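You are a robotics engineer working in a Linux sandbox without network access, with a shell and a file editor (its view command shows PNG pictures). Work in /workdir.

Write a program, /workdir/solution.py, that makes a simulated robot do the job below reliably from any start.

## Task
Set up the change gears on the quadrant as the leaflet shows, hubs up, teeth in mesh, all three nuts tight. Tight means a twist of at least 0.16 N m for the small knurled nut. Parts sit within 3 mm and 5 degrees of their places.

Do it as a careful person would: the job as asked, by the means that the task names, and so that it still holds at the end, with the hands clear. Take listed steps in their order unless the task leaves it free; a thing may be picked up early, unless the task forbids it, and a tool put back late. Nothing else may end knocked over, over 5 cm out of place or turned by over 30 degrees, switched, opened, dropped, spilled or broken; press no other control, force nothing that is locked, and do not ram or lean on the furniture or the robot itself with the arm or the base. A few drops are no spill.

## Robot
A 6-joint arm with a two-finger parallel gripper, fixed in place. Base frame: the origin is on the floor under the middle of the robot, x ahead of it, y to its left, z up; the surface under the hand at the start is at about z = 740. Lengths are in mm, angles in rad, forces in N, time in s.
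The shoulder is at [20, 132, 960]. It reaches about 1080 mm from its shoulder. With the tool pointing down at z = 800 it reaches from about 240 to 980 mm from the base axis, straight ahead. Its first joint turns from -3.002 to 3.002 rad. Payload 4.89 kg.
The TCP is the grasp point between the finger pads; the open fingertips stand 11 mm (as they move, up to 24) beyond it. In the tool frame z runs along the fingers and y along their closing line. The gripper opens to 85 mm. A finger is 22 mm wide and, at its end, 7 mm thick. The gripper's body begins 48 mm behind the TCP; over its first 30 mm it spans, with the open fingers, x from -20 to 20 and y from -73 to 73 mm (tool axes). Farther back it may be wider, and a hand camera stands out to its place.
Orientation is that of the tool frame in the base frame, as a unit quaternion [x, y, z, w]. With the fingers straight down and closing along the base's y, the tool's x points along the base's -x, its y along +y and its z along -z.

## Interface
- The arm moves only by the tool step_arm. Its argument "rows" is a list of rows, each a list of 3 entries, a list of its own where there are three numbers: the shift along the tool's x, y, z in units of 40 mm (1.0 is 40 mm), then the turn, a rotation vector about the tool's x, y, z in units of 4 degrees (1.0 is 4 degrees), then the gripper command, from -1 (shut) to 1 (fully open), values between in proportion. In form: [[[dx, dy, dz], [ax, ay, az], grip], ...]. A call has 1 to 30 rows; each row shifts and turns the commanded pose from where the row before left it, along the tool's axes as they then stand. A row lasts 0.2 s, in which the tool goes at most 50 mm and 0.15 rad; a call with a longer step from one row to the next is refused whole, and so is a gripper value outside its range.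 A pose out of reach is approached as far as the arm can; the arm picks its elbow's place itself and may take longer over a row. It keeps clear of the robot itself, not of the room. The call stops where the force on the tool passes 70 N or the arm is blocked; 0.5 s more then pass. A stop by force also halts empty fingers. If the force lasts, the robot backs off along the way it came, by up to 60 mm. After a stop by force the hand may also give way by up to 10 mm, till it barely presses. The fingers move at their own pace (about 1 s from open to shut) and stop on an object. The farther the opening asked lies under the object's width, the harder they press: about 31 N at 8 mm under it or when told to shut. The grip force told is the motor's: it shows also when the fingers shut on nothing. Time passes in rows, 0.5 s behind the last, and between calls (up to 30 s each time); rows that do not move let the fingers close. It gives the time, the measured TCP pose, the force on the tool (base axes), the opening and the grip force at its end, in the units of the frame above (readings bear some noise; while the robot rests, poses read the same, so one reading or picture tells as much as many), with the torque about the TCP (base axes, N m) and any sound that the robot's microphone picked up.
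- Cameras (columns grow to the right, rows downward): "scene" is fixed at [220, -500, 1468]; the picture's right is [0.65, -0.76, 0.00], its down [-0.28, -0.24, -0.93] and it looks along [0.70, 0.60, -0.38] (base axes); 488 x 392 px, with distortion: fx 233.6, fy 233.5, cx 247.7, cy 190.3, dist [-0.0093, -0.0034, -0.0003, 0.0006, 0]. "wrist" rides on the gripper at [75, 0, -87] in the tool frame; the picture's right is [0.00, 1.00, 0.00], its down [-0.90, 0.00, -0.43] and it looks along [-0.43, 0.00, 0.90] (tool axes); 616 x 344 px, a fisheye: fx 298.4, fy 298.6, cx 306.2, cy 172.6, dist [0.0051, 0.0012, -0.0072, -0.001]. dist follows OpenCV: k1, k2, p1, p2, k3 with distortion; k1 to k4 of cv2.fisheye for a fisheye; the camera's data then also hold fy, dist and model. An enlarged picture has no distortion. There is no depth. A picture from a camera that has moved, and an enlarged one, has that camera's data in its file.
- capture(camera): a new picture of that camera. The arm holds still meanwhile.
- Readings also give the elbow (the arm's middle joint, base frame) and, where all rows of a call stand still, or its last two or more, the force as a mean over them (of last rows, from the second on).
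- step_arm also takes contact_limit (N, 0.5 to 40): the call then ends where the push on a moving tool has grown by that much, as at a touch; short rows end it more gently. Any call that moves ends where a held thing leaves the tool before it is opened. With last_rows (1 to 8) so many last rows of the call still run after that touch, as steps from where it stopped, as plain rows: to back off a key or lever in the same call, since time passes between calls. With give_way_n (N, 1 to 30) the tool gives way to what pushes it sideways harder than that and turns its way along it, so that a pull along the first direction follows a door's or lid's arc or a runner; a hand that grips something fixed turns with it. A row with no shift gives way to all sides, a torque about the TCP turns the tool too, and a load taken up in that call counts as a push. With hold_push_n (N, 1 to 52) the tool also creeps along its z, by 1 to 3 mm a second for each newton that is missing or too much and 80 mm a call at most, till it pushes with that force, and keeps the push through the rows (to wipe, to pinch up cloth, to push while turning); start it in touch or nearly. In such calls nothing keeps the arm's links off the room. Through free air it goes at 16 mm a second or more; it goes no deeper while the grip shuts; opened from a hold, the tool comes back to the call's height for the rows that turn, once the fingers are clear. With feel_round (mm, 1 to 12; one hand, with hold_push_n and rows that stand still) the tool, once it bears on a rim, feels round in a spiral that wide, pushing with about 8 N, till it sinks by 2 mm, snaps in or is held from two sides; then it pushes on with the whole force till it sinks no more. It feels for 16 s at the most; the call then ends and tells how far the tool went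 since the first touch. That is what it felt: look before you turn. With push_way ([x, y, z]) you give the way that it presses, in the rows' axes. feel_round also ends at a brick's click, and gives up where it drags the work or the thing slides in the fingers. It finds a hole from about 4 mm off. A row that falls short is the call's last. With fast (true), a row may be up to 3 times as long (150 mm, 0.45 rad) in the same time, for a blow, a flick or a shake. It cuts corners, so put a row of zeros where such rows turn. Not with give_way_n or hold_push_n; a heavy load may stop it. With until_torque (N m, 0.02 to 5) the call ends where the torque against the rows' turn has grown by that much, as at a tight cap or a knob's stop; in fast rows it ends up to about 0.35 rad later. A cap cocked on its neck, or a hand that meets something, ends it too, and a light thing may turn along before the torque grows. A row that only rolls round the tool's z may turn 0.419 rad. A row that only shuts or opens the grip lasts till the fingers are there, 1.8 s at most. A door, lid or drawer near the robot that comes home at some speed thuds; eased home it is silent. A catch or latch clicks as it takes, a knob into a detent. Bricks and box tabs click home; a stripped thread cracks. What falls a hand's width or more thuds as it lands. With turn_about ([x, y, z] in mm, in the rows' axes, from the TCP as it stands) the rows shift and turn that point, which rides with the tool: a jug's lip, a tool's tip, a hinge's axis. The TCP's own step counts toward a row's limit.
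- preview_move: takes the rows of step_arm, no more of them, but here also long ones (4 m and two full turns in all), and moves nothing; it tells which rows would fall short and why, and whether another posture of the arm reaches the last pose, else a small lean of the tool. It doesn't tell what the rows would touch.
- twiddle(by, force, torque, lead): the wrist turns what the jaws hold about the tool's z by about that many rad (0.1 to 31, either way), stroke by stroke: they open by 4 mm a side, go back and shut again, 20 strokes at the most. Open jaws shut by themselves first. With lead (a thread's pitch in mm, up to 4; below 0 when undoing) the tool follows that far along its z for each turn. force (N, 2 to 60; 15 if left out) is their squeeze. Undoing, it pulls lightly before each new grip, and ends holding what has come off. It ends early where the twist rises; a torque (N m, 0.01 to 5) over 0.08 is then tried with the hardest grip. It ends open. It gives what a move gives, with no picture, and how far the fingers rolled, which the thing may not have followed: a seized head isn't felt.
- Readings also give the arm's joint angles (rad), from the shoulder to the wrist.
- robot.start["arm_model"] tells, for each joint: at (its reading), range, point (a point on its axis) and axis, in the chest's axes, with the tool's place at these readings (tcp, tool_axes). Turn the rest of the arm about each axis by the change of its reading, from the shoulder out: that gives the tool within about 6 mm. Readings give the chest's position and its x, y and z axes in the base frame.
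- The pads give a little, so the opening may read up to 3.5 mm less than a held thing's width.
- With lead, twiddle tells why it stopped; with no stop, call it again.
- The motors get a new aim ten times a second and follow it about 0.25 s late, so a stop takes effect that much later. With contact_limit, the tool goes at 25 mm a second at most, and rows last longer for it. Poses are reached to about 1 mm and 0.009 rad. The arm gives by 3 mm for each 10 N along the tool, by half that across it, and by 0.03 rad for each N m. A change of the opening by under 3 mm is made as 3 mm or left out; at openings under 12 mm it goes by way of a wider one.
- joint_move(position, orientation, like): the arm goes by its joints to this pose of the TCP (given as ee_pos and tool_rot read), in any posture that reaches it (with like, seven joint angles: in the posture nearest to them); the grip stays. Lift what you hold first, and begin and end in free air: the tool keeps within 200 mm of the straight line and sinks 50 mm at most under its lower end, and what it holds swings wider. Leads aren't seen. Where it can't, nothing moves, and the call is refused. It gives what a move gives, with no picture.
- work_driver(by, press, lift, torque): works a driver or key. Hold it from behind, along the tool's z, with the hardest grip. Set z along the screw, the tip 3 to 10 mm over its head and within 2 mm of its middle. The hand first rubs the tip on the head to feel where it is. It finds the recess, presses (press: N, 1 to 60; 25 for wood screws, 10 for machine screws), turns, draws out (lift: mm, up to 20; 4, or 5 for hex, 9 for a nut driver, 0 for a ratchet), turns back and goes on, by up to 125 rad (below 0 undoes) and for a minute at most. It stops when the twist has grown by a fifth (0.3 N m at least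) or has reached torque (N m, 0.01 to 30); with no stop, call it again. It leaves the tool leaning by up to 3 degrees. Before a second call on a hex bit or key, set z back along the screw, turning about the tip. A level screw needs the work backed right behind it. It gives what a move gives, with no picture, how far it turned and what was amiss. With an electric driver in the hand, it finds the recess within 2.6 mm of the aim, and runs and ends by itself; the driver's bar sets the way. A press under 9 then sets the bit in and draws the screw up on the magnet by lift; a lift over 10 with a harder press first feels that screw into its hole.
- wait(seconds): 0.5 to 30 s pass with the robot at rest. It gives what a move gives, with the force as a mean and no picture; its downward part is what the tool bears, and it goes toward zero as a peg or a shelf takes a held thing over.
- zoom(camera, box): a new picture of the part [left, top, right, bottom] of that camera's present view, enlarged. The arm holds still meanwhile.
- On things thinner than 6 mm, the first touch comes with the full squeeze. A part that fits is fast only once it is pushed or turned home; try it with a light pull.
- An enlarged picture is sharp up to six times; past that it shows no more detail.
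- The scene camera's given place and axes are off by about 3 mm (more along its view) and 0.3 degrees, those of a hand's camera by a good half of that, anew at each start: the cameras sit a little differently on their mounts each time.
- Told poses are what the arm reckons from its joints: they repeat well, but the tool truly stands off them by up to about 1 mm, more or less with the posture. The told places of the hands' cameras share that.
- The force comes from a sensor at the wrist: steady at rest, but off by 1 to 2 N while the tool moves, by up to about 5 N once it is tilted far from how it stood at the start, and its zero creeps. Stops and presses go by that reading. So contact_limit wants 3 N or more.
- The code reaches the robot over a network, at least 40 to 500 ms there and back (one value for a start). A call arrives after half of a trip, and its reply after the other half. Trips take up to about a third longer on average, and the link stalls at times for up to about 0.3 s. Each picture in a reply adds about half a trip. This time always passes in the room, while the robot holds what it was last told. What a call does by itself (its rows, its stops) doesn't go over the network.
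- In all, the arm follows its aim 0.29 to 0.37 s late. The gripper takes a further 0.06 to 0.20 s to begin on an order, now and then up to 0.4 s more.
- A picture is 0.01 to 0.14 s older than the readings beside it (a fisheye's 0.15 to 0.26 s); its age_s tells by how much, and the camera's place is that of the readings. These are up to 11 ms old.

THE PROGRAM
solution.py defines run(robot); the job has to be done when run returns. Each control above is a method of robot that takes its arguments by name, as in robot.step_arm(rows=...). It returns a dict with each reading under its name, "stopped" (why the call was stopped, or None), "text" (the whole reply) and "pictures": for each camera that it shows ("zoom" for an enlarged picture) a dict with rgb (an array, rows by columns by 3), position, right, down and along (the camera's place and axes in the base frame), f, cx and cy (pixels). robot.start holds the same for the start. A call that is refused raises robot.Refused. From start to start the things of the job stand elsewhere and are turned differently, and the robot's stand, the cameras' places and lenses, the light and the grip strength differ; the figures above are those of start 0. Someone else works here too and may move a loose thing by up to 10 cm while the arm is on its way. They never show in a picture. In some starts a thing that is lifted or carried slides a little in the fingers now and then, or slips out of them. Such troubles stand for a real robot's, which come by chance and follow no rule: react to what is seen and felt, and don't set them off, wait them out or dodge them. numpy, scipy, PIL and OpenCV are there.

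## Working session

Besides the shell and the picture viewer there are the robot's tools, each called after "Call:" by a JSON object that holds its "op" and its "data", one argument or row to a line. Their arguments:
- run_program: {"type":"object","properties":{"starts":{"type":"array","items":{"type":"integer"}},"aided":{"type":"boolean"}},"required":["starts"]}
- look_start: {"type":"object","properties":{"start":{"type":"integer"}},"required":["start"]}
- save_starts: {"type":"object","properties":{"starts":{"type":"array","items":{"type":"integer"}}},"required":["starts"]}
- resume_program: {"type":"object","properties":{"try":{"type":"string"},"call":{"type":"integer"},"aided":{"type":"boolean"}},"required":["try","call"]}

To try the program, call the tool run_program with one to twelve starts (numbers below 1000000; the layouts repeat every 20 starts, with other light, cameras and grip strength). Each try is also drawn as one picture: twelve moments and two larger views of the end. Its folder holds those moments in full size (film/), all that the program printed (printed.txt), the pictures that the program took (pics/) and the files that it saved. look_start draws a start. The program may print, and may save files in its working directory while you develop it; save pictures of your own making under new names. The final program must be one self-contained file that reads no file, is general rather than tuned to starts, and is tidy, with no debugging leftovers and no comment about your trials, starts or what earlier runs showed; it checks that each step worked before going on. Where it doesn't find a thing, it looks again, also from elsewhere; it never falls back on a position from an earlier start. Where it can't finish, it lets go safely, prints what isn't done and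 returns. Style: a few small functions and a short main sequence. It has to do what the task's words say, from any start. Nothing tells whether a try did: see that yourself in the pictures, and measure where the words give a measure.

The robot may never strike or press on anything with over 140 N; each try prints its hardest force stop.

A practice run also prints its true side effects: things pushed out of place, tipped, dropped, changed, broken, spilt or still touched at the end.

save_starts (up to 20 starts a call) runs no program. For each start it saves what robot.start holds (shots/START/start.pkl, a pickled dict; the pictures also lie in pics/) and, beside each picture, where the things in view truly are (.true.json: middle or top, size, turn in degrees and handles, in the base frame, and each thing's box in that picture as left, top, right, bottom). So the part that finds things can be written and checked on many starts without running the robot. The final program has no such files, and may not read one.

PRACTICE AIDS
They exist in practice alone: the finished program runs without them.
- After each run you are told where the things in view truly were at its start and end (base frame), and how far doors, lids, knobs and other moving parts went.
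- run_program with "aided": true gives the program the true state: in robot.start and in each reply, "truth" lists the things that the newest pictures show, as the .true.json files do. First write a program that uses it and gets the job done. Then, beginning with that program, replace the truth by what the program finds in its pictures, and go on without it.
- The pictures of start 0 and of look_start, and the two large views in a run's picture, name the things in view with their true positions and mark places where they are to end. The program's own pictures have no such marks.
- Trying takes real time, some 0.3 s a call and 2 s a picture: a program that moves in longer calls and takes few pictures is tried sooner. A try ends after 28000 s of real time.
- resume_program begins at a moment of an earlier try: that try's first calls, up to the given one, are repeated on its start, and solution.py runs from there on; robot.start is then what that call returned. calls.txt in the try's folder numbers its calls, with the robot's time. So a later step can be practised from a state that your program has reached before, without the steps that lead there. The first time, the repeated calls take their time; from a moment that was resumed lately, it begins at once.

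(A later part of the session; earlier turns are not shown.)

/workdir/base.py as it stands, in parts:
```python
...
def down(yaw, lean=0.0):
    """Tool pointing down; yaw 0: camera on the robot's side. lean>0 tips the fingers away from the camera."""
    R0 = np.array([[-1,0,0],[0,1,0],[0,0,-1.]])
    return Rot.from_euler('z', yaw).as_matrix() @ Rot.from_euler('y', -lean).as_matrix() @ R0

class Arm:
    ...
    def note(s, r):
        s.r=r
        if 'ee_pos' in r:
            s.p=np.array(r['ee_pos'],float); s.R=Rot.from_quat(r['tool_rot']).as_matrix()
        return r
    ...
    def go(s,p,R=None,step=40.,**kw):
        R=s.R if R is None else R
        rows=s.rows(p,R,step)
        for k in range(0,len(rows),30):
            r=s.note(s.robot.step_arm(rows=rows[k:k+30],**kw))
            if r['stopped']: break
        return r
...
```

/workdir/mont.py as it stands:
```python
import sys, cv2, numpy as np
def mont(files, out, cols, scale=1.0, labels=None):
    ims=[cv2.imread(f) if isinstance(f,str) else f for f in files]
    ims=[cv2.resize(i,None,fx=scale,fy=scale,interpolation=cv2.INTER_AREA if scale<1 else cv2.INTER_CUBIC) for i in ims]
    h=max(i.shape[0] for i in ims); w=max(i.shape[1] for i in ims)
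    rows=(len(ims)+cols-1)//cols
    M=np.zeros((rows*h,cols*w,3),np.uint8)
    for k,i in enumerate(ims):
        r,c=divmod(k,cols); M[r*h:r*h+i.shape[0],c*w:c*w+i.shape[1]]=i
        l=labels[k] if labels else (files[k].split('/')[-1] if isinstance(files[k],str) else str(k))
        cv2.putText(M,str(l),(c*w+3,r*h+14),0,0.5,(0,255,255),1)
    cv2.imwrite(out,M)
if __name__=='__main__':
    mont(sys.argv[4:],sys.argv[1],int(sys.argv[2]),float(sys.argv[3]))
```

View /workdir/v/a.png

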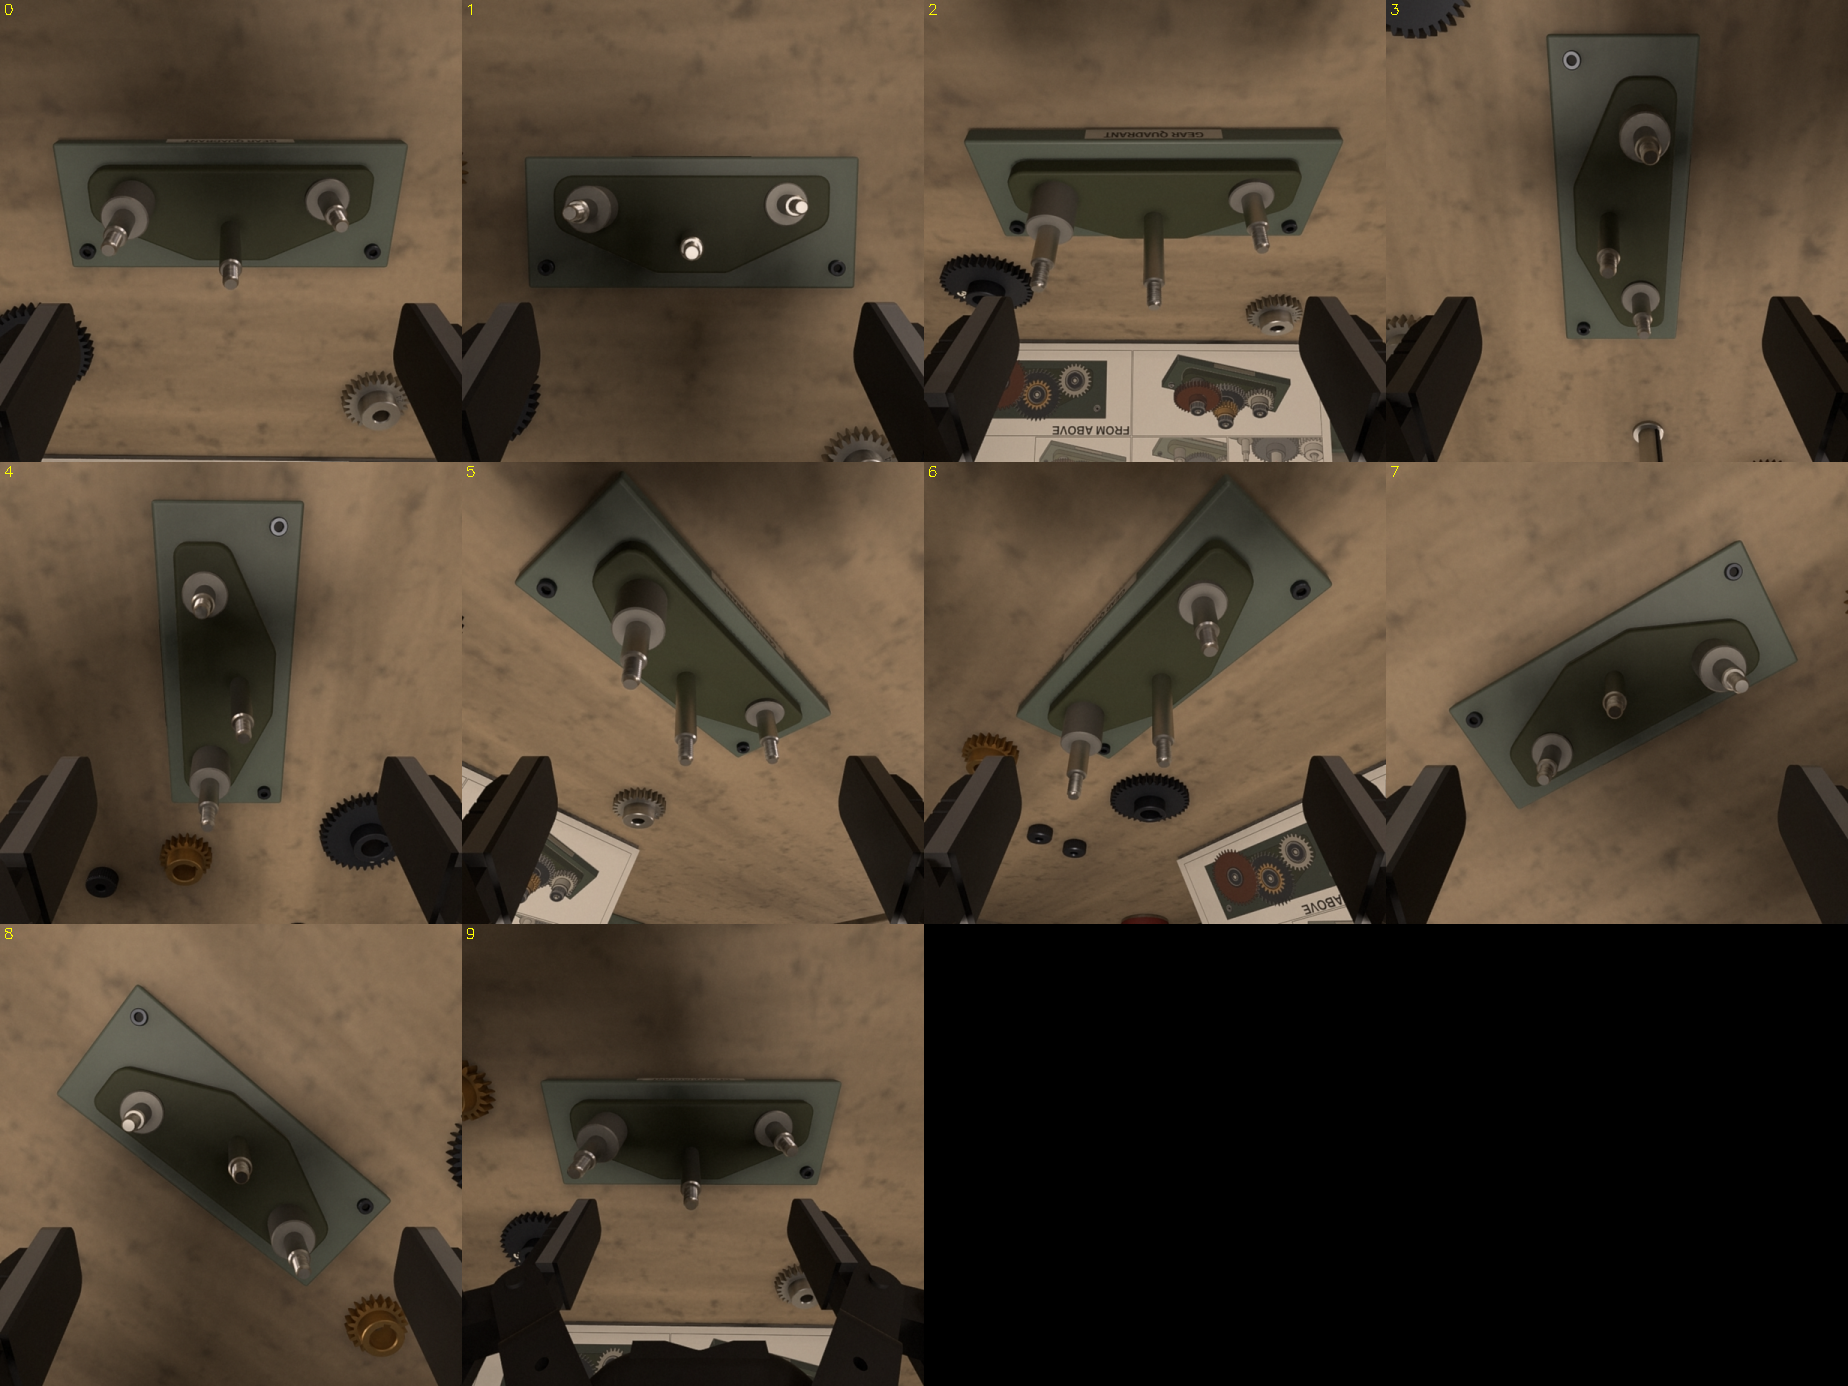

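```bash
cd /workdir; cat > geo.py <<'EOF'
import pickle,numpy as np,cv2
from scipy.spatial.transform import Rotation as Rot
from scipy.optimize import least_squares
from scipy.ndimage import map_coordinates
def axes(c): return np.array([c['right'],c['down'],c['along']]).T
def proj(c,C,p,P):
    q=(P-p)@C
    return np.stack([c['cx']+c['f']*q[:,0]/q[:,2],c['cy']+c['f']*q[:,1]/q[:,2]],1)
def ring(x,y,z,r,n=40):
    a=np.arange(n)*2*np.pi/n; c,s=np.cos(a),np.sin(a)
    return np.c_[x+r*c,y+r*s,z+0*a,-s,c,0*a]
def line(a,b,n=20):
    a,b=np.array(a,float),np.array(b,float); t=(np.arange(n)+.5)[:,None]/n
    return np.c_[a+t*(b-a),np.tile((b-a)/np.linalg.norm(b-a),(n,1))]
def sil(x,y,r,z0,z1,eye,n=10):
    d=eye[:2]-[x,y]; L=np.linalg.norm(d); a=np.arctan2(d[1],d[0]); b=np.arccos(min(1,r/max(L,1e-6)))
    return np.vstack([line([x+r*np.cos(t),y+r*np.sin(t),z0],[x+r*np.cos(t),y+r*np.sin(t),z1],n) for t in (a-b,a+b)])
def hidden(P,eye,cyls):
    h=np.zeros(len(P),bool); D=eye-P
    for x,y,r,z0,z1 in cyls:
        t0=np.clip((z0-P[:,2])/D[:,2],0,1); t1=np.clip((z1-P[:,2])/D[:,2],0,1)
        o=P[:,:2]-[x,y]; t=np.clip(-(o*D[:,:2]).sum(1)/((D[:,:2]**2).sum(1)+1e-9),t0,t1)
        h|=(np.linalg.norm(o+t[:,None]*D[:,:2],axis=1)<r-0.15)&(z1-P[:,2]>0.3)
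    return h
def search(img,uv,n,w):
    s=np.arange(-w-1,w+1.01,0.5)
    X=(uv[:,0,None]+n[:,0,None]*s).astype(np.float32);Y=(uv[:,1,None]+n[:,1,None]*s).astype(np.float32)
    v=cv2.remap(img,X,Y,cv2.INTER_LINEAR,borderMode=cv2.BORDER_REPLICATE)
    g=np.linalg.norm(v[:,4:]-v[:,:-4],axis=2); s=s[2:-2]
    k=np.clip(g.argmax(1),1,len(s)-2); i=np.arange(len(k))
    a,b,c=g[i,k-1],g[i,k],g[i,k+1]
    off=s[k]+0.5*np.clip(0.5*(a-c)/(a-2*b+c-1e-9),-1,1)
    ok=(b>=a)&(b>=c)&(uv>3).all(1)&(uv<np.array(img.shape[1::-1])-4).all(1)
    return off,b*ok
def prep(rgb): return cv2.GaussianBlur(np.log(rgb.astype(np.float32)+12),(0,0),0.8)
EOF
cat > qfit.py <<'EOF'
from geo import *
from mont import mont
L=pickle.load(open('runs/004_start0/log.pkl','rb'))
G0=dict(ax=-57,ay=-19,cx=57,cy=-19,x0=-105,x1=105,y0=-49,y1=33,zb=12,zq=22,qy0=-37,qy1=21,qx=78,rc=13,za=26,zc=48,rs=6,zsa=48.5,zsb=70.5,zta=63.5,ztb=86,rt=3,sx=92.5,sy=21,zs=16,sr=3)
def model(g,eye):
    S=[(g['ax'],g['ay'],g['za'],g['zsa'],g['zta']),(0,0,g['zq'],g['zsb'],g['ztb']),(g['cx'],g['cy'],g['zc'],g['zsb'],g['ztb'])]
    E=[];T=[];cy=[]
    def add(t,e): E.append(e);T.extend([t]*len(e))
    for x,y,z0,z1,z2 in S:
        add('shaft',sil(x,y,g['rs'],z0+2,z1-2,eye)); add('tip',ring(x,y,z2,g['rt'],16))
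        cy+=[(x,y,g['rs'],z0,z1),(x,y,4,z1,z2-1)]
        if x:
            add('collar',ring(x,y,z0-0.4,g['rc'])); cy.append((x,y,g['rc'],g['zq'],z0-0.6))
    add('colsil',sil(g['cx'],g['cy'],g['rc'],g['zq']+2,g['zc']-2,eye))
    c=[(g['x0'],g['y0']),(g['x1'],g['y0']),(g['x1'],g['y1']),(g['x0'],g['y1'])]
    for i in range(4):
        a,b=np.array(c[i]),np.array(c[(i+1)%4]); nrm=np.array([b[1]-a[1],a[0]-b[0]])
        if nrm@(eye0[:2]-a)<0: add('basetop',line([*(a*.95+b*.05),g['zb']],[*(b*.95+a*.05),g['zb']],30))
        else: add('basebot',line([*(a*.95+b*.05),0],[*(b*.95+a*.05),0],30))
    if eye0[1]>g['qy0']: add('q0',line([-65,g['qy0'],g['zq']],[65,g['qy0'],g['zq']],30))
    else: add('q0b',line([-65,g['qy0'],g['zb']],[65,g['qy0'],g['zb']],30))
    for sx in (-1,1):
        add('screw',ring(sx*g['sx'],g['sy'],g['zs'],g['sr'],12))
    return np.vstack(E),np.array(T),cy
keys=list(G0); nv=10
R0=[l[3] for l in L]
def unpack(x):
    g=dict(zip(keys,x[:len(keys)])); q=x[len(keys):len(keys)+4]; m=x[len(keys)+4:len(keys)+10]; v=x[len(keys)+10:].reshape(-1,6)
    return g,q,m,v
def cam(i,q,m,v):
    c=L[i][1]; C=axes(c); e=v[i//4]
    p=c['position']+C@m[:3]+e[:3]; C=Rot.from_rotvec(e[3:]/1000).as_matrix()@C@Rot.from_rotvec(m[3:]/1000).as_matrix()
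    Q=Rot.from_euler('z',q[3]/100).as_matrix()
    return Q.T@C,Q.T@(p-q[:3])
x=np.r_[[G0[k] for k in keys],590.3,311,740,np.radians(-90.7)*100,np.zeros(6+6*nv)].astype(float); x0=x.copy()
IM=[prep(l[1]['rgb']) for l in L]
EYE=[cam(i,*unpack(x)[1:])[1] for i in range(40)]
for it,wmm in enumerate([3,2.5,2,1.5,1,0.8,0.7]):
    g,q,m,v=unpack(x); obs=[]
    for i in range(40):
        C,p=cam(i,q,m,v); eye0=EYE[i]; E,T,cy=model(g,p); c=L[i][1]
        uv=proj(c,C,p,E[:,:3]); t=proj(c,C,p,E[:,:3]+E[:,3:]*.1)-uv; fs=np.linalg.norm(t,axis=1); t/=fs[:,None]; n=np.c_[-t[:,1],t[:,0]]
        sc=c['f']/np.linalg.norm(p-[0,0,30])
        off,s=search(IM[i],uv,n,max(2,round(wmm*sc)))
        ok=(s>0.12)&~hidden(E[:,:3],p,cy)&(fs>0.02*sc)
        obs.append((ok,uv+n*off[:,None],n,sc,T,uv))
    def res(x,split=False):
        global eye0
        g,q,m,v=unpack(x); r=[]
        for i in range(40):
            ok,uv,n,sc,T,_=obs[i]; eye0=EYE[i]
            C,p=cam(i,q,m,v); E,_,_=model(g,p)
            r.append((((proj(L[i][1],C,p,E[:,:3])-uv)*n).sum(1)/sc/0.15)[ok])
        if split: return r
        return np.concatenate(r+[(x[:len(keys)]-x0[:len(keys)])*(0.3 if it>1 else 5),v[:,:3].ravel()*4,v[:,3:].ravel()*2,m[:3]*.3,m[3:]*.3])
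    x=least_squares(res,x,loss='soft_l1',max_nfev=4).x
    g,q,m,v=unpack(x); r=np.concatenate(res(x,True))*.15
    print(it,len(r),np.median(abs(r)).round(3),q.round(2),m.round(2),flush=True)
print({k:round(float(a),2) for k,a in g.items()}); print(v.round(2))
ims=[]
for i in (0,1,2,3,13,14,21,30):
    im=L[i][1]['rgb'][...,::-1].copy(); ok,uv,n,sc,T,u0=obs[i]
    for a in u0[ok]: cv2.circle(im,tuple(np.round(a*16).astype(int)),16,(0,255,0),-1,cv2.LINE_AA,4)
    ims.append(im)
mont(ims,'v/a.png',4,0.8)
pickle.dump(x,open('qfit.pkl','wb'))
EOF
time python3 qfit.py
```

```text
0 6502 0.498 [ 590.15  310.23  740.07 -157.01] [-0.91 -0.49 -0.13  0.14 -0.29  0.09]
1 7087 0.33 [ 589.93  309.51  740.33 -156.93] [-1.48 -0.84  0.    0.21 -0.51  0.06]
2 7353 0.218 [ 589.94  309.17  740.38 -157.09] [-1.69 -0.89  0.06  0.18 -0.59  0.04]
3 7267 0.15 [ 590.05  309.04  740.57 -157.23] [-1.89 -1.06  0.37 -0.38  0.32  0.49]
4 7040 0.107 [ 590.87  309.75  740.06 -157.13] [-1.19 -1.16  1.25 -1.85  0.64 -0.28]
5 6957 0.097 [ 589.55  307.64  738.79 -157.15] [-3.26 -2.24  1.46 -1.8   0.42 -0.07]
6 6963 0.091 [ 590.01  308.37  738.69 -157.16] [-2.54 -1.82  1.56 -1.69  0.39  0.  ]
{'ax': -56.62, 'ay': -20.58, 'cx': 57.26, 'cy': -18.59, 'x0': -104.58, 'x1': 104.7, 'y0': -49.74, 'y1': 33.79, 'zb': 11.73, 'zq': 24.13, 'qy0': -37.4, 'qy1': 21.0, 'qx': 78.0, 'rc': 12.92, 'za': 27.94, 'zc': 49.91, 'rs': 5.94, 'zsa': 49.74, 'zsb': 69.82, 'zta': 65.04, 'ztb': 87.02, 'rt': 3.06, 'sx': 91.86, 'sy': 20.01, 'zs': 17.19, 'sr': 2.48}
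[[ 0.11  0.05  0.17 -0.64  0.91  0.14]
 [-0.2   0.12  0.13 -0.8  -0.66 -0.11]
 [-0.31  0.03  0.04 -0.3   0.94 -0.44]
 [-0.63 -0.54 -0.88  1.83 -0.63 -0.13]
 [ 0.04 -0.39 -0.65 -1.42 -1.54 -0.05]
 [-0.48 -0.05  0.17 -1.14  0.31  0.48]
 [ 0.08 -0.19  0.11  1.25 -0.62 -0.06]
 [-0.27 -0.43 -0.15 -0.92  0.34 -0.08]
 [-0.17 -0.67 -0.19 -0.93  0.28 -0.16]
 [ 0.16 -0.05  0.24 -0.32  0.89  0.92]]
real	1m10.707s
user	1m12.376s
sys	0m0.762s
```

View /workdir/v/a.png

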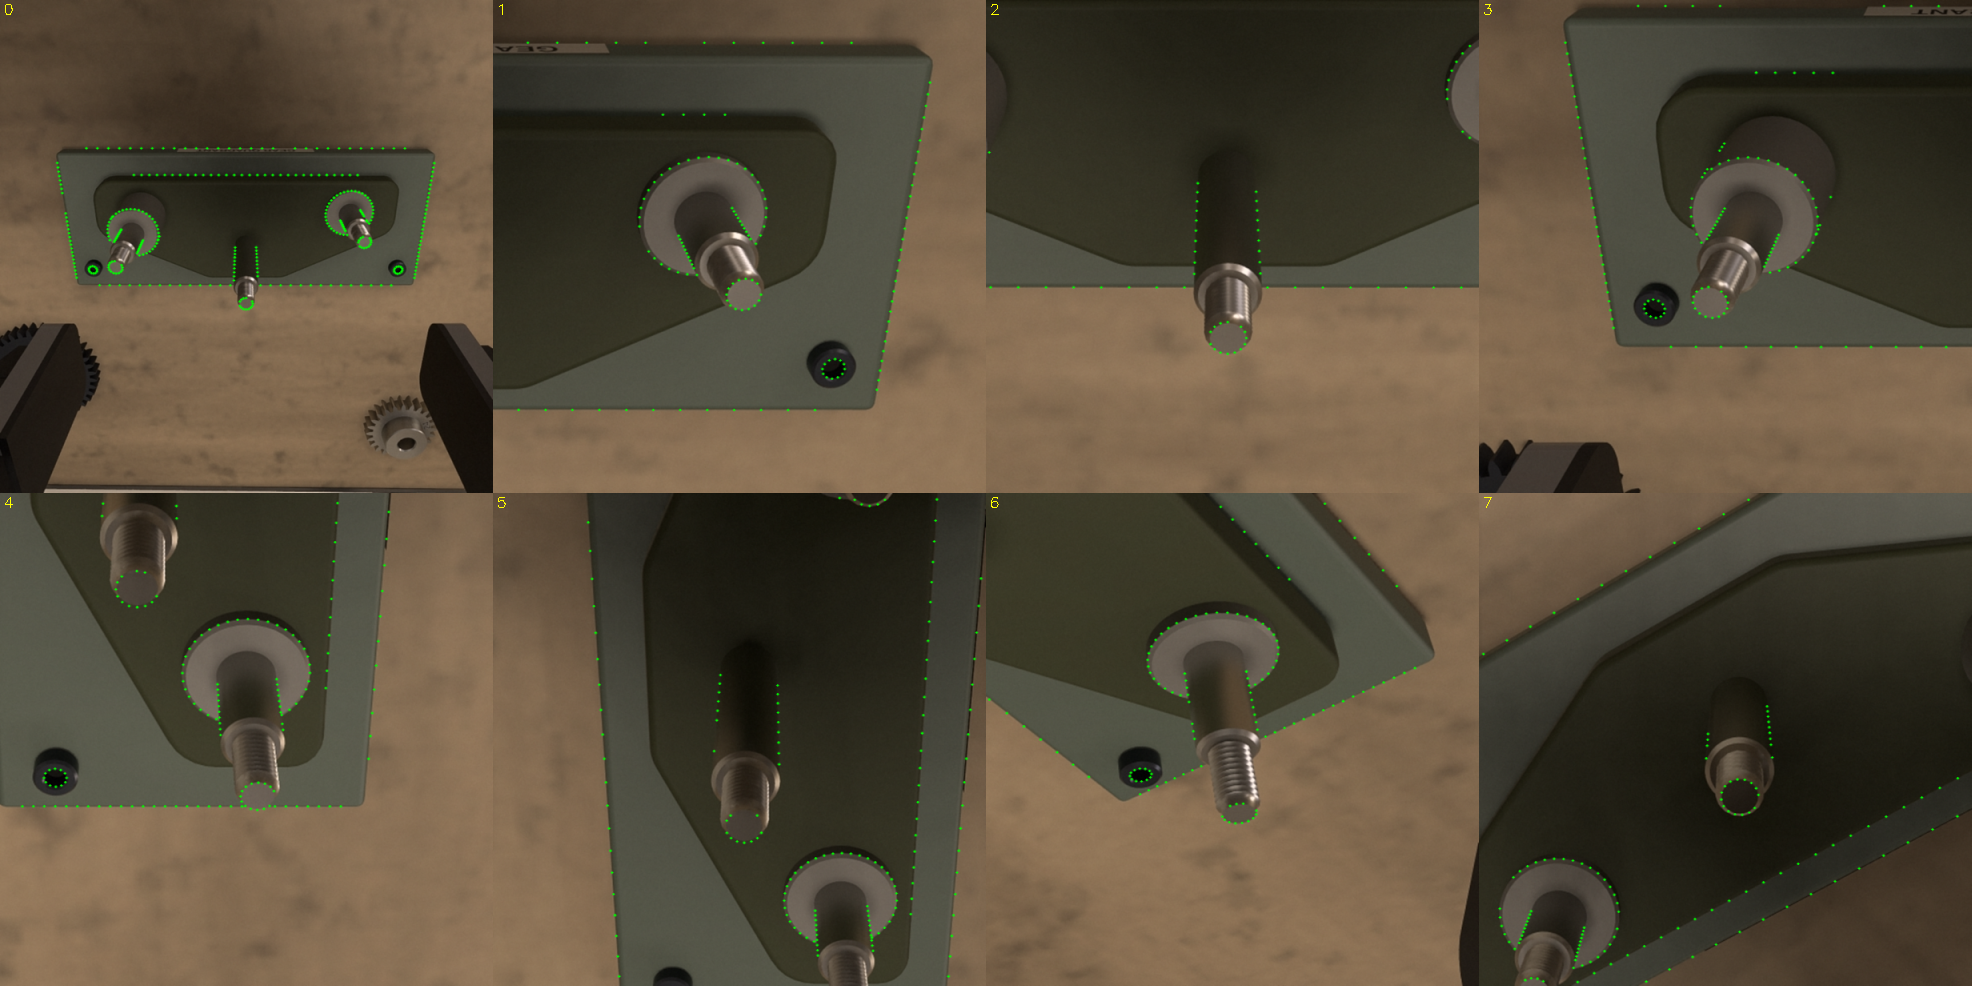

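```bash
cd /workdir; cat >> geo.py <<'EOF'
def gn(res,x,ndata,iters=3,c=1.5):
    r=res(x); J=np.array([(res(x+1e-3*e)-r)/1e-3 for e in np.eye(len(x))]).T
    d=np.zeros(len(x))
    for _ in range(12):
        w=1/np.sqrt(1+((r+J@d)/c)**2); w[ndata:]=1
        d=np.linalg.lstsq(J*w[:,None],-r*w,rcond=None)[0]
    return x+d
EOF
sed -i 's/x=least_squares(res,x,loss=.soft_l1.,max_nfev=4).x/x=gn(res,x,sum(o[0].sum() for o in obs))/' qfit.py
sed -i "s/^G0=.*/G0=dict(fs=0,ax=-56.6,ay=-20.6,cx=57.3,cy=-18.6,x0=-105,x1=105,y0=-50,y1=34,zb=12,zq=24,qy0=-37.5,rc=13,za=28,zc=50,rs=6,zsa=50.5,zsb=72.5,zta=65,ztb=87,rt=3,sx=92,sy=20,zs=17,sr=2.5)/" qfit.py
sed -i "s/r.append((((proj(L\[i\]\[1\],C,p/r.append((((proj(dict(L[i][1],f=L[i][1]['f']*(1+g['fs']\/1000)),C,p/; s/c=L\[i\]\[1\]$/c=dict(L[i][1],f=L[i][1]['f']*(1+g['fs']\/1000))/; s/(0.3 if it>1 else 5)/(0.1 if it>1 else 5)/; s/-90.7/-90/" qfit.py
time python3 qfit.py
```

```text
0 6758 0.164 [ 590.41  309.94  739.65 -157.45] [-0.64 -0.83  0.17 -0.29 -2.42  2.22]
1 7168 0.127 [ 590.23  308.99  739.27 -157.25] [-1.93 -1.42  0.67 -1.56  0.05  0.84]
2 7290 0.113 [ 590.15  308.78  738.84 -157.23] [-2.08 -1.61  0.97 -1.57  0.08  0.6 ]
3 7221 0.103 [ 590.19  308.74  738.86 -157.2 ] [-2.15 -1.59  1.08 -1.49  0.27  0.37]
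4 7007 0.091 [ 590.23  308.72  738.86 -157.18] [-2.19 -1.58  1.06 -1.47  0.38  0.19]
5 6959 0.087 [ 590.23  308.72  738.88 -157.19] [-2.19 -1.56  1.03 -1.4   0.39  0.24]
6 6934 0.084 [ 590.23  308.72  738.9  -157.19] [-2.19 -1.54  1.04 -1.33  0.39  0.27]
{'fs': -3.71, 'ax': -56.89, 'ay': -20.7, 'cx': 57.53, 'cy': -18.7, 'x0': -105.15, 'x1': 105.22, 'y0': -50.06, 'y1': 33.93, 'zb': 11.75, 'zq': 24.28, 'qy0': -37.62, 'rc': 13.01, 'za': 28.08, 'zc': 50.15, 'rs': 5.97, 'zsa': 50.5, 'zsb': 72.5, 'zta': 65.33, 'ztb': 87.38, 'rt': 3.05, 'sx': 92.35, 'sy': 20.07, 'zs': 17.24, 'sr': 2.49}
[[ 0.13  0.02  0.23 -0.52  0.61  0.13]
 [-0.14  0.08  0.31 -0.68 -0.32  0.02]
 [-0.16 -0.02  0.09 -0.22  0.66 -0.34]
 [-0.08 -0.15 -0.6   1.03 -0.44 -0.24]
 [ 0.03 -0.08 -0.43 -0.72 -0.7  -0.1 ]
 [-0.1   0.03  0.2  -1.   -0.04  0.33]
 [ 0.02  0.04  0.13  0.9  -0.62 -0.18]
 [ 0.2   0.14 -0.07 -0.74  0.49 -0.16]
 [-0.11 -0.   -0.07 -0.7   0.5  -0.16]
 [ 0.21 -0.05  0.21 -0.28  0.63  0.74]]
real	0m31.888s
user	0m34.344s
sys	0m0.612s
```

```bash
cd /workdir; cat > pfit.py <<'EOF'
from geo import *
from mont import mont
L=pickle.load(open('runs/003_start0/log.pkl','rb'))
def rect(c,P,yaw,half,s):
    C=axes(c); p=c['position']+C@[-2.19,-1.54,1.04]
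    a=np.arange(-half,half,1/s)+.5/s; X,Y=np.meshgrid(a,-a)
    Q=Rot.from_euler('z',yaw,degrees=True).as_matrix()
    W=np.stack([X,Y,0*X],-1).reshape(-1,3)@Q.T+P
    uv=proj(dict(c,f=c['f']*0.9965),C,p,W).reshape(*X.shape,2).astype(np.float32)
    im=cv2.remap(c['rgb'][...,::-1].copy(),uv[...,0],uv[...,1],cv2.INTER_CUBIC)
    im=np.clip(255*(im/255.)**0.6,0,255).astype(np.uint8)
    for k in range(-40,41,5):
        t=int(round((k+half)*s-.5))
        if 0<=t<len(a): im[t,::3]=(0,255,0); im[::3,t]=(0,255,0)
    return im
mont([rect(L[0][1],[557,531,787],-141,16,20),rect(L[1][1],[557,531,743],-141,16,20),rect(L[6][1],[548,142,761],32,24,13.33),rect(L[6][1],[548,142,749],32,24,13.33),rect(L[4][1],[697,169,749],24,40,8),rect(L[2][1],[748,425,749],-160,32,10)],'v/a.png',3)
EOF
python3 pfit.py
```

```text
(no output)
```

View /workdir/v/a.png

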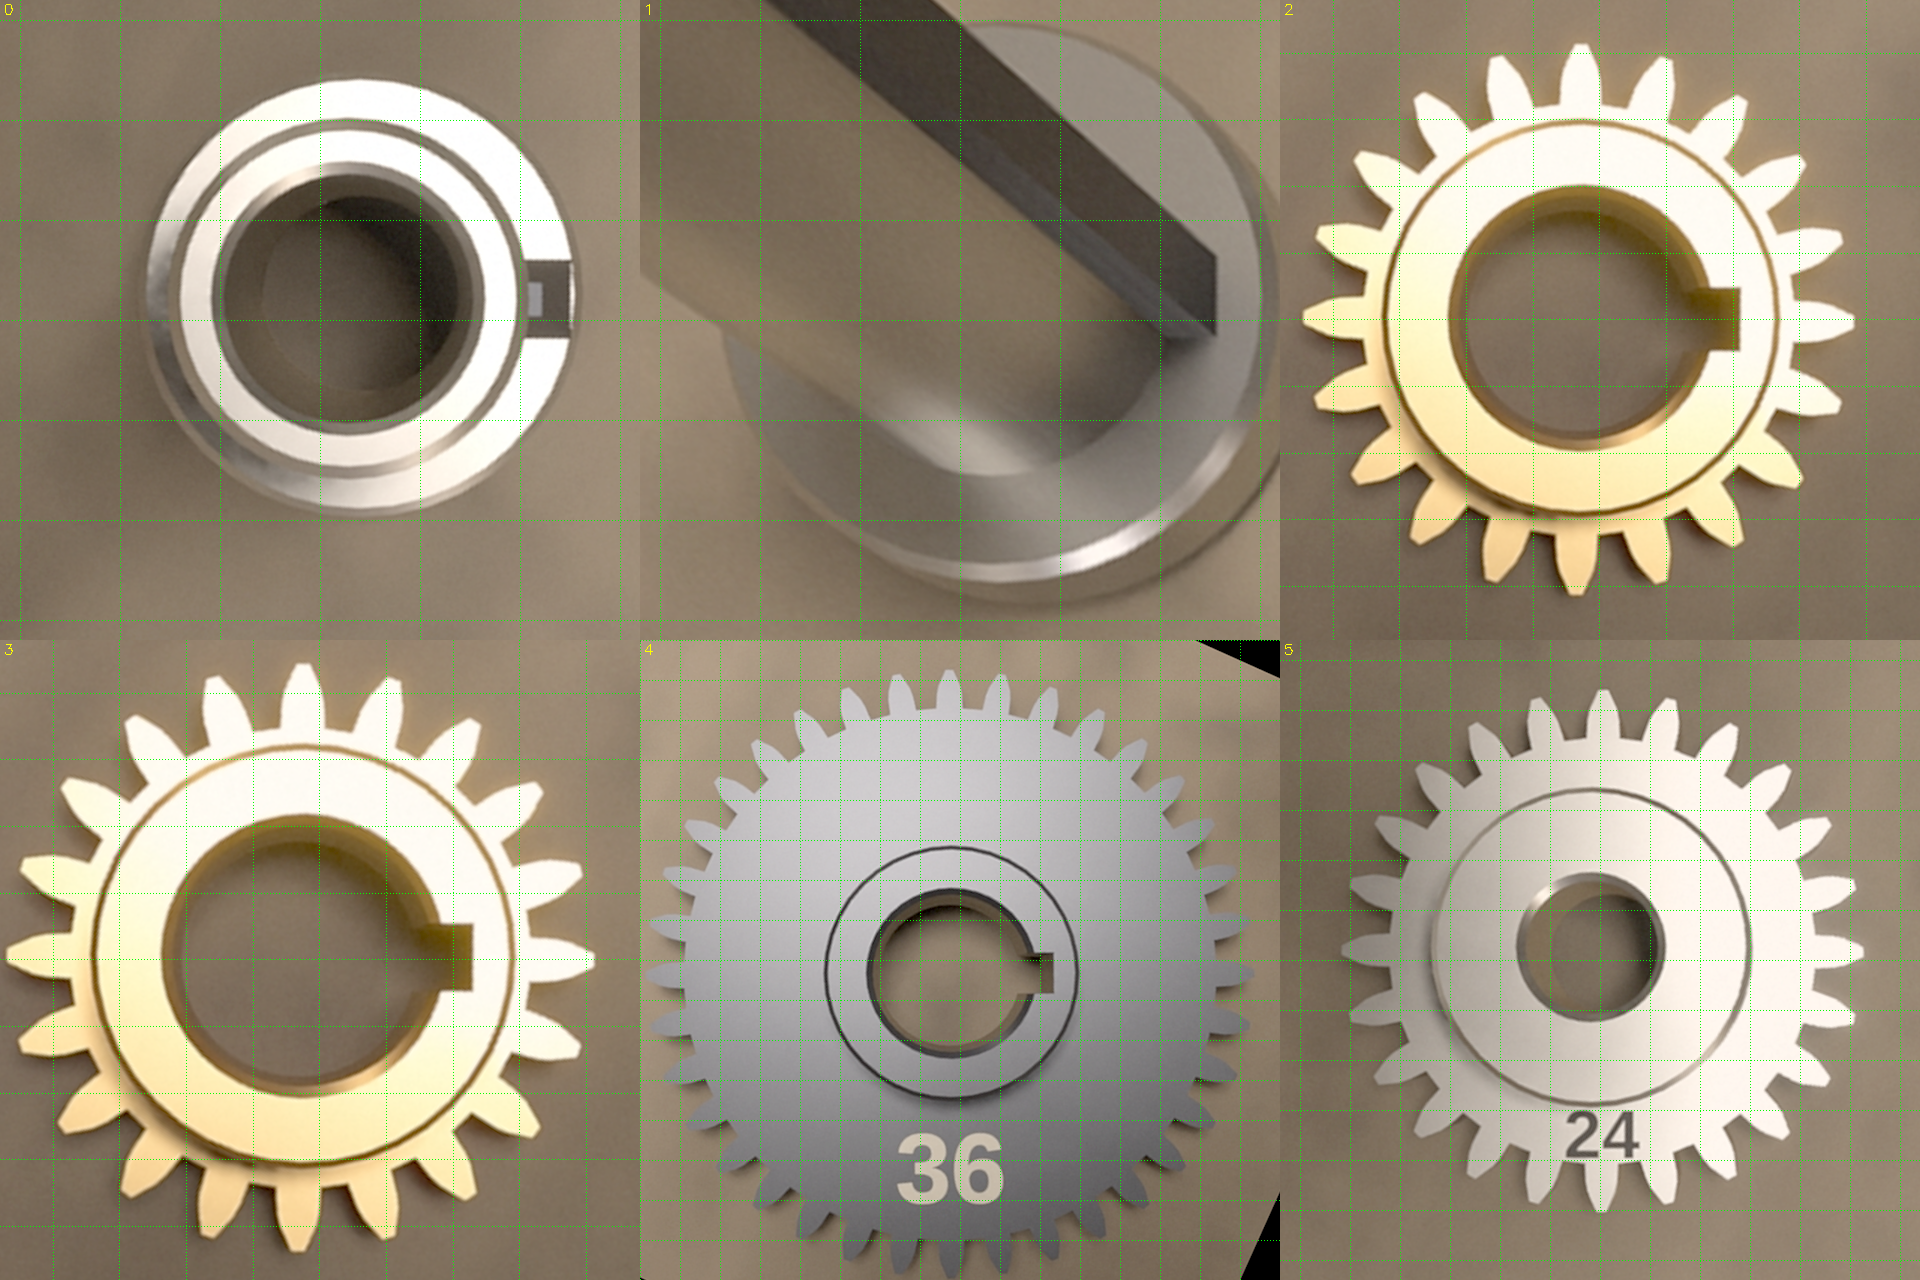

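```bash
cd /workdir; mkdir -p src; cat > src/a_geom.py <<'EOF'
"""Sets up the change gears on the quadrant: sleeve, four gears, three nuts.

Every thing is found by matching a model of its edges to wrist-camera pictures.
Poses are 4x4 matrices; a thing's origin is the middle of its underside.
"""
from collections import namedtuple

import cv2
import numpy as np
from numpy.linalg import inv, norm
from scipy.signal import fftconvolve
from scipy.spatial.transform import Rotation

DEG = np.pi / 180


# ---------------------------------------------------------------- geometry

def frame(position=(0, 0, 0), turn=(0, 0, 0)):
    pose = np.eye(4)
    pose[:3, :3] = Rotation.from_rotvec(turn).as_matrix()
    pose[:3, 3] = position
    return pose


def upright(position, yaw=0.0):
    return frame(position, (0, 0, yaw))


def apply(pose, points):
    return np.asarray(points) @ pose[:3, :3].T + pose[:3, 3]


def yaw_of(pose):
    return np.arctan2(pose[1, 0], pose[0, 0])


def tilt_of(pose):
    return np.arccos(np.clip(pose[2, 2], -1, 1))


def wrap(angle, period=2 * np.pi):
    return (angle + period / 2) % period - period / 2


# ---------------------------------------------------------------- models

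# edges and key: rows of point and tangent; solids: upright cylinders (x, y, radius, bottom, top);
# order: how often the edges repeat in a turn (0: round); grip: width and height of the fingertips.
Model = namedtuple("Model", "name edges key solids order grip")


def path(corners, z, step=1.5):
    rows = []
    corners = np.array([(*corner, z)[:3] for corner in corners], float)
    for a, b in zip(corners, corners[1:]):
        count = max(1, round(norm(b - a) / step))
        rows += [(*(a + (b - a) * (k + 0.5) / count), *(b - a) / norm(b - a)) for k in range(count)]
    return np.array(rows)


def ring(radius, z, x=0.0, y=0.0):
    a = np.linspace(0, 2 * np.pi, int(20 + 4 * radius), endpoint=False)
    return np.c_[x + radius * np.cos(a), y + radius * np.sin(a), z + 0 * a, -np.sin(a), np.cos(a), 0 * a]


def gear_model(name, teeth, keyed):
    pitch = 2 * np.pi / teeth
    flank = [(teeth + rise, half / (teeth + rise)) for rise, half in TOOTH]
    tooth = [(r, -a) for r, a in flank] + flank[::-1] + [(flank[0][0], pitch - flank[0][1])]
    rim = [path([(r * np.cos(a + k * pitch), r * np.sin(a + k * pitch)) for r, a in tooth], FACE, 3)
           for k in range(teeth)]
    edges = np.vstack(rim + [ring(14.6, HUB), ring(9.8 if keyed else 6.8, HUB)])
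    key = path([(9.7, -2.35), (12.1, -2.35), (12.1, 2.35), (9.7, 2.35)], HUB, 0.4) if keyed else None
    return Model(name, edges, key, [(0, 0, 15, FACE, HUB - 0.5)], teeth, (30, FACE + 2))


def quadrant_model():
    plate = path([(-105, -50), (105, -50), (105, 34), (-105, 34), (-105, -50)], 11.7, 3)
    edges, solids = [plate], []
    for x, y, seat, tip in STUDS:
        edges.append(ring(3, tip, x, y))
        solids += [(x, y, 6, seat, tip - 15), (x, y, 4, tip - 15, tip - 1)]
        if x:
            edges.append(ring(13, seat - 0.4, x, y))
            solids.append((x, y, 13, 24, seat - 0.5))
    return Model("quadrant", np.vstack(edges), None, solids, 1, None)


FACE, HUB = 10.0, 22.0
TOOTH = [(-2.6, 1.55), (-1.0, 1.5), (0.5, 1.15), (2.0, 0.47)]    # over the pitch circle, half width
STUDS = [(-56.7, -20.6, 28, 65), (0, 0, 24, 87), (57.4, -18.6, 50, 87)]    # x, y, seat, tip
QUADRANT = quadrant_model()
STEEL = gear_model("steel gear", 24, False)
BLACK = gear_model("black gear", 36, True)
BRONZE = gear_model("bronze gear", 20, True)
BROWN = gear_model("brown gear", 40, False)
SLEEVE = Model("sleeve", np.vstack([ring(8.7, 47.8), ring(6.5, 47.8), ring(13.7, 3.8)]),
               np.vstack([path([(11.5, y, 5), (11.5, y, 42)], 0) for y in (-2, 2)]),
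               [(0, 0, 9, 4, 47.4)], 0, (18, 22))
NUT = Model("nut", np.vstack([ring(12.5, 11.5), ring(4.7, 11.8), ring(12.8, 0.8)]), None,
            [(0, 0, 12.8, 0.8, 11.2)], 0, (26, 2.5))
EOF
cat > dev_survey.py <<'EOF'

def still(a,n=2,**kw):
    return a.note(a.robot.step_arm(rows=[[[0,0,0],[0,0,0],a.grip]]*n,**kw))
def run(robot):
    a=Arm(robot); out=[]
    for az in (0,-35,30):
        y=np.radians(az)
        a.go([60+500*np.cos(y),500*np.sin(y),1100],down(y,np.radians(8))); still(a,2)
        r=robot.capture(camera='wrist'); out.append((r['pictures']['wrist'],r.get('truth')))
    pickle.dump(out,open('log.pkl','wb'))
EOF
cat base.py dev_survey.py > solution.py
```

```text
(no output)
```

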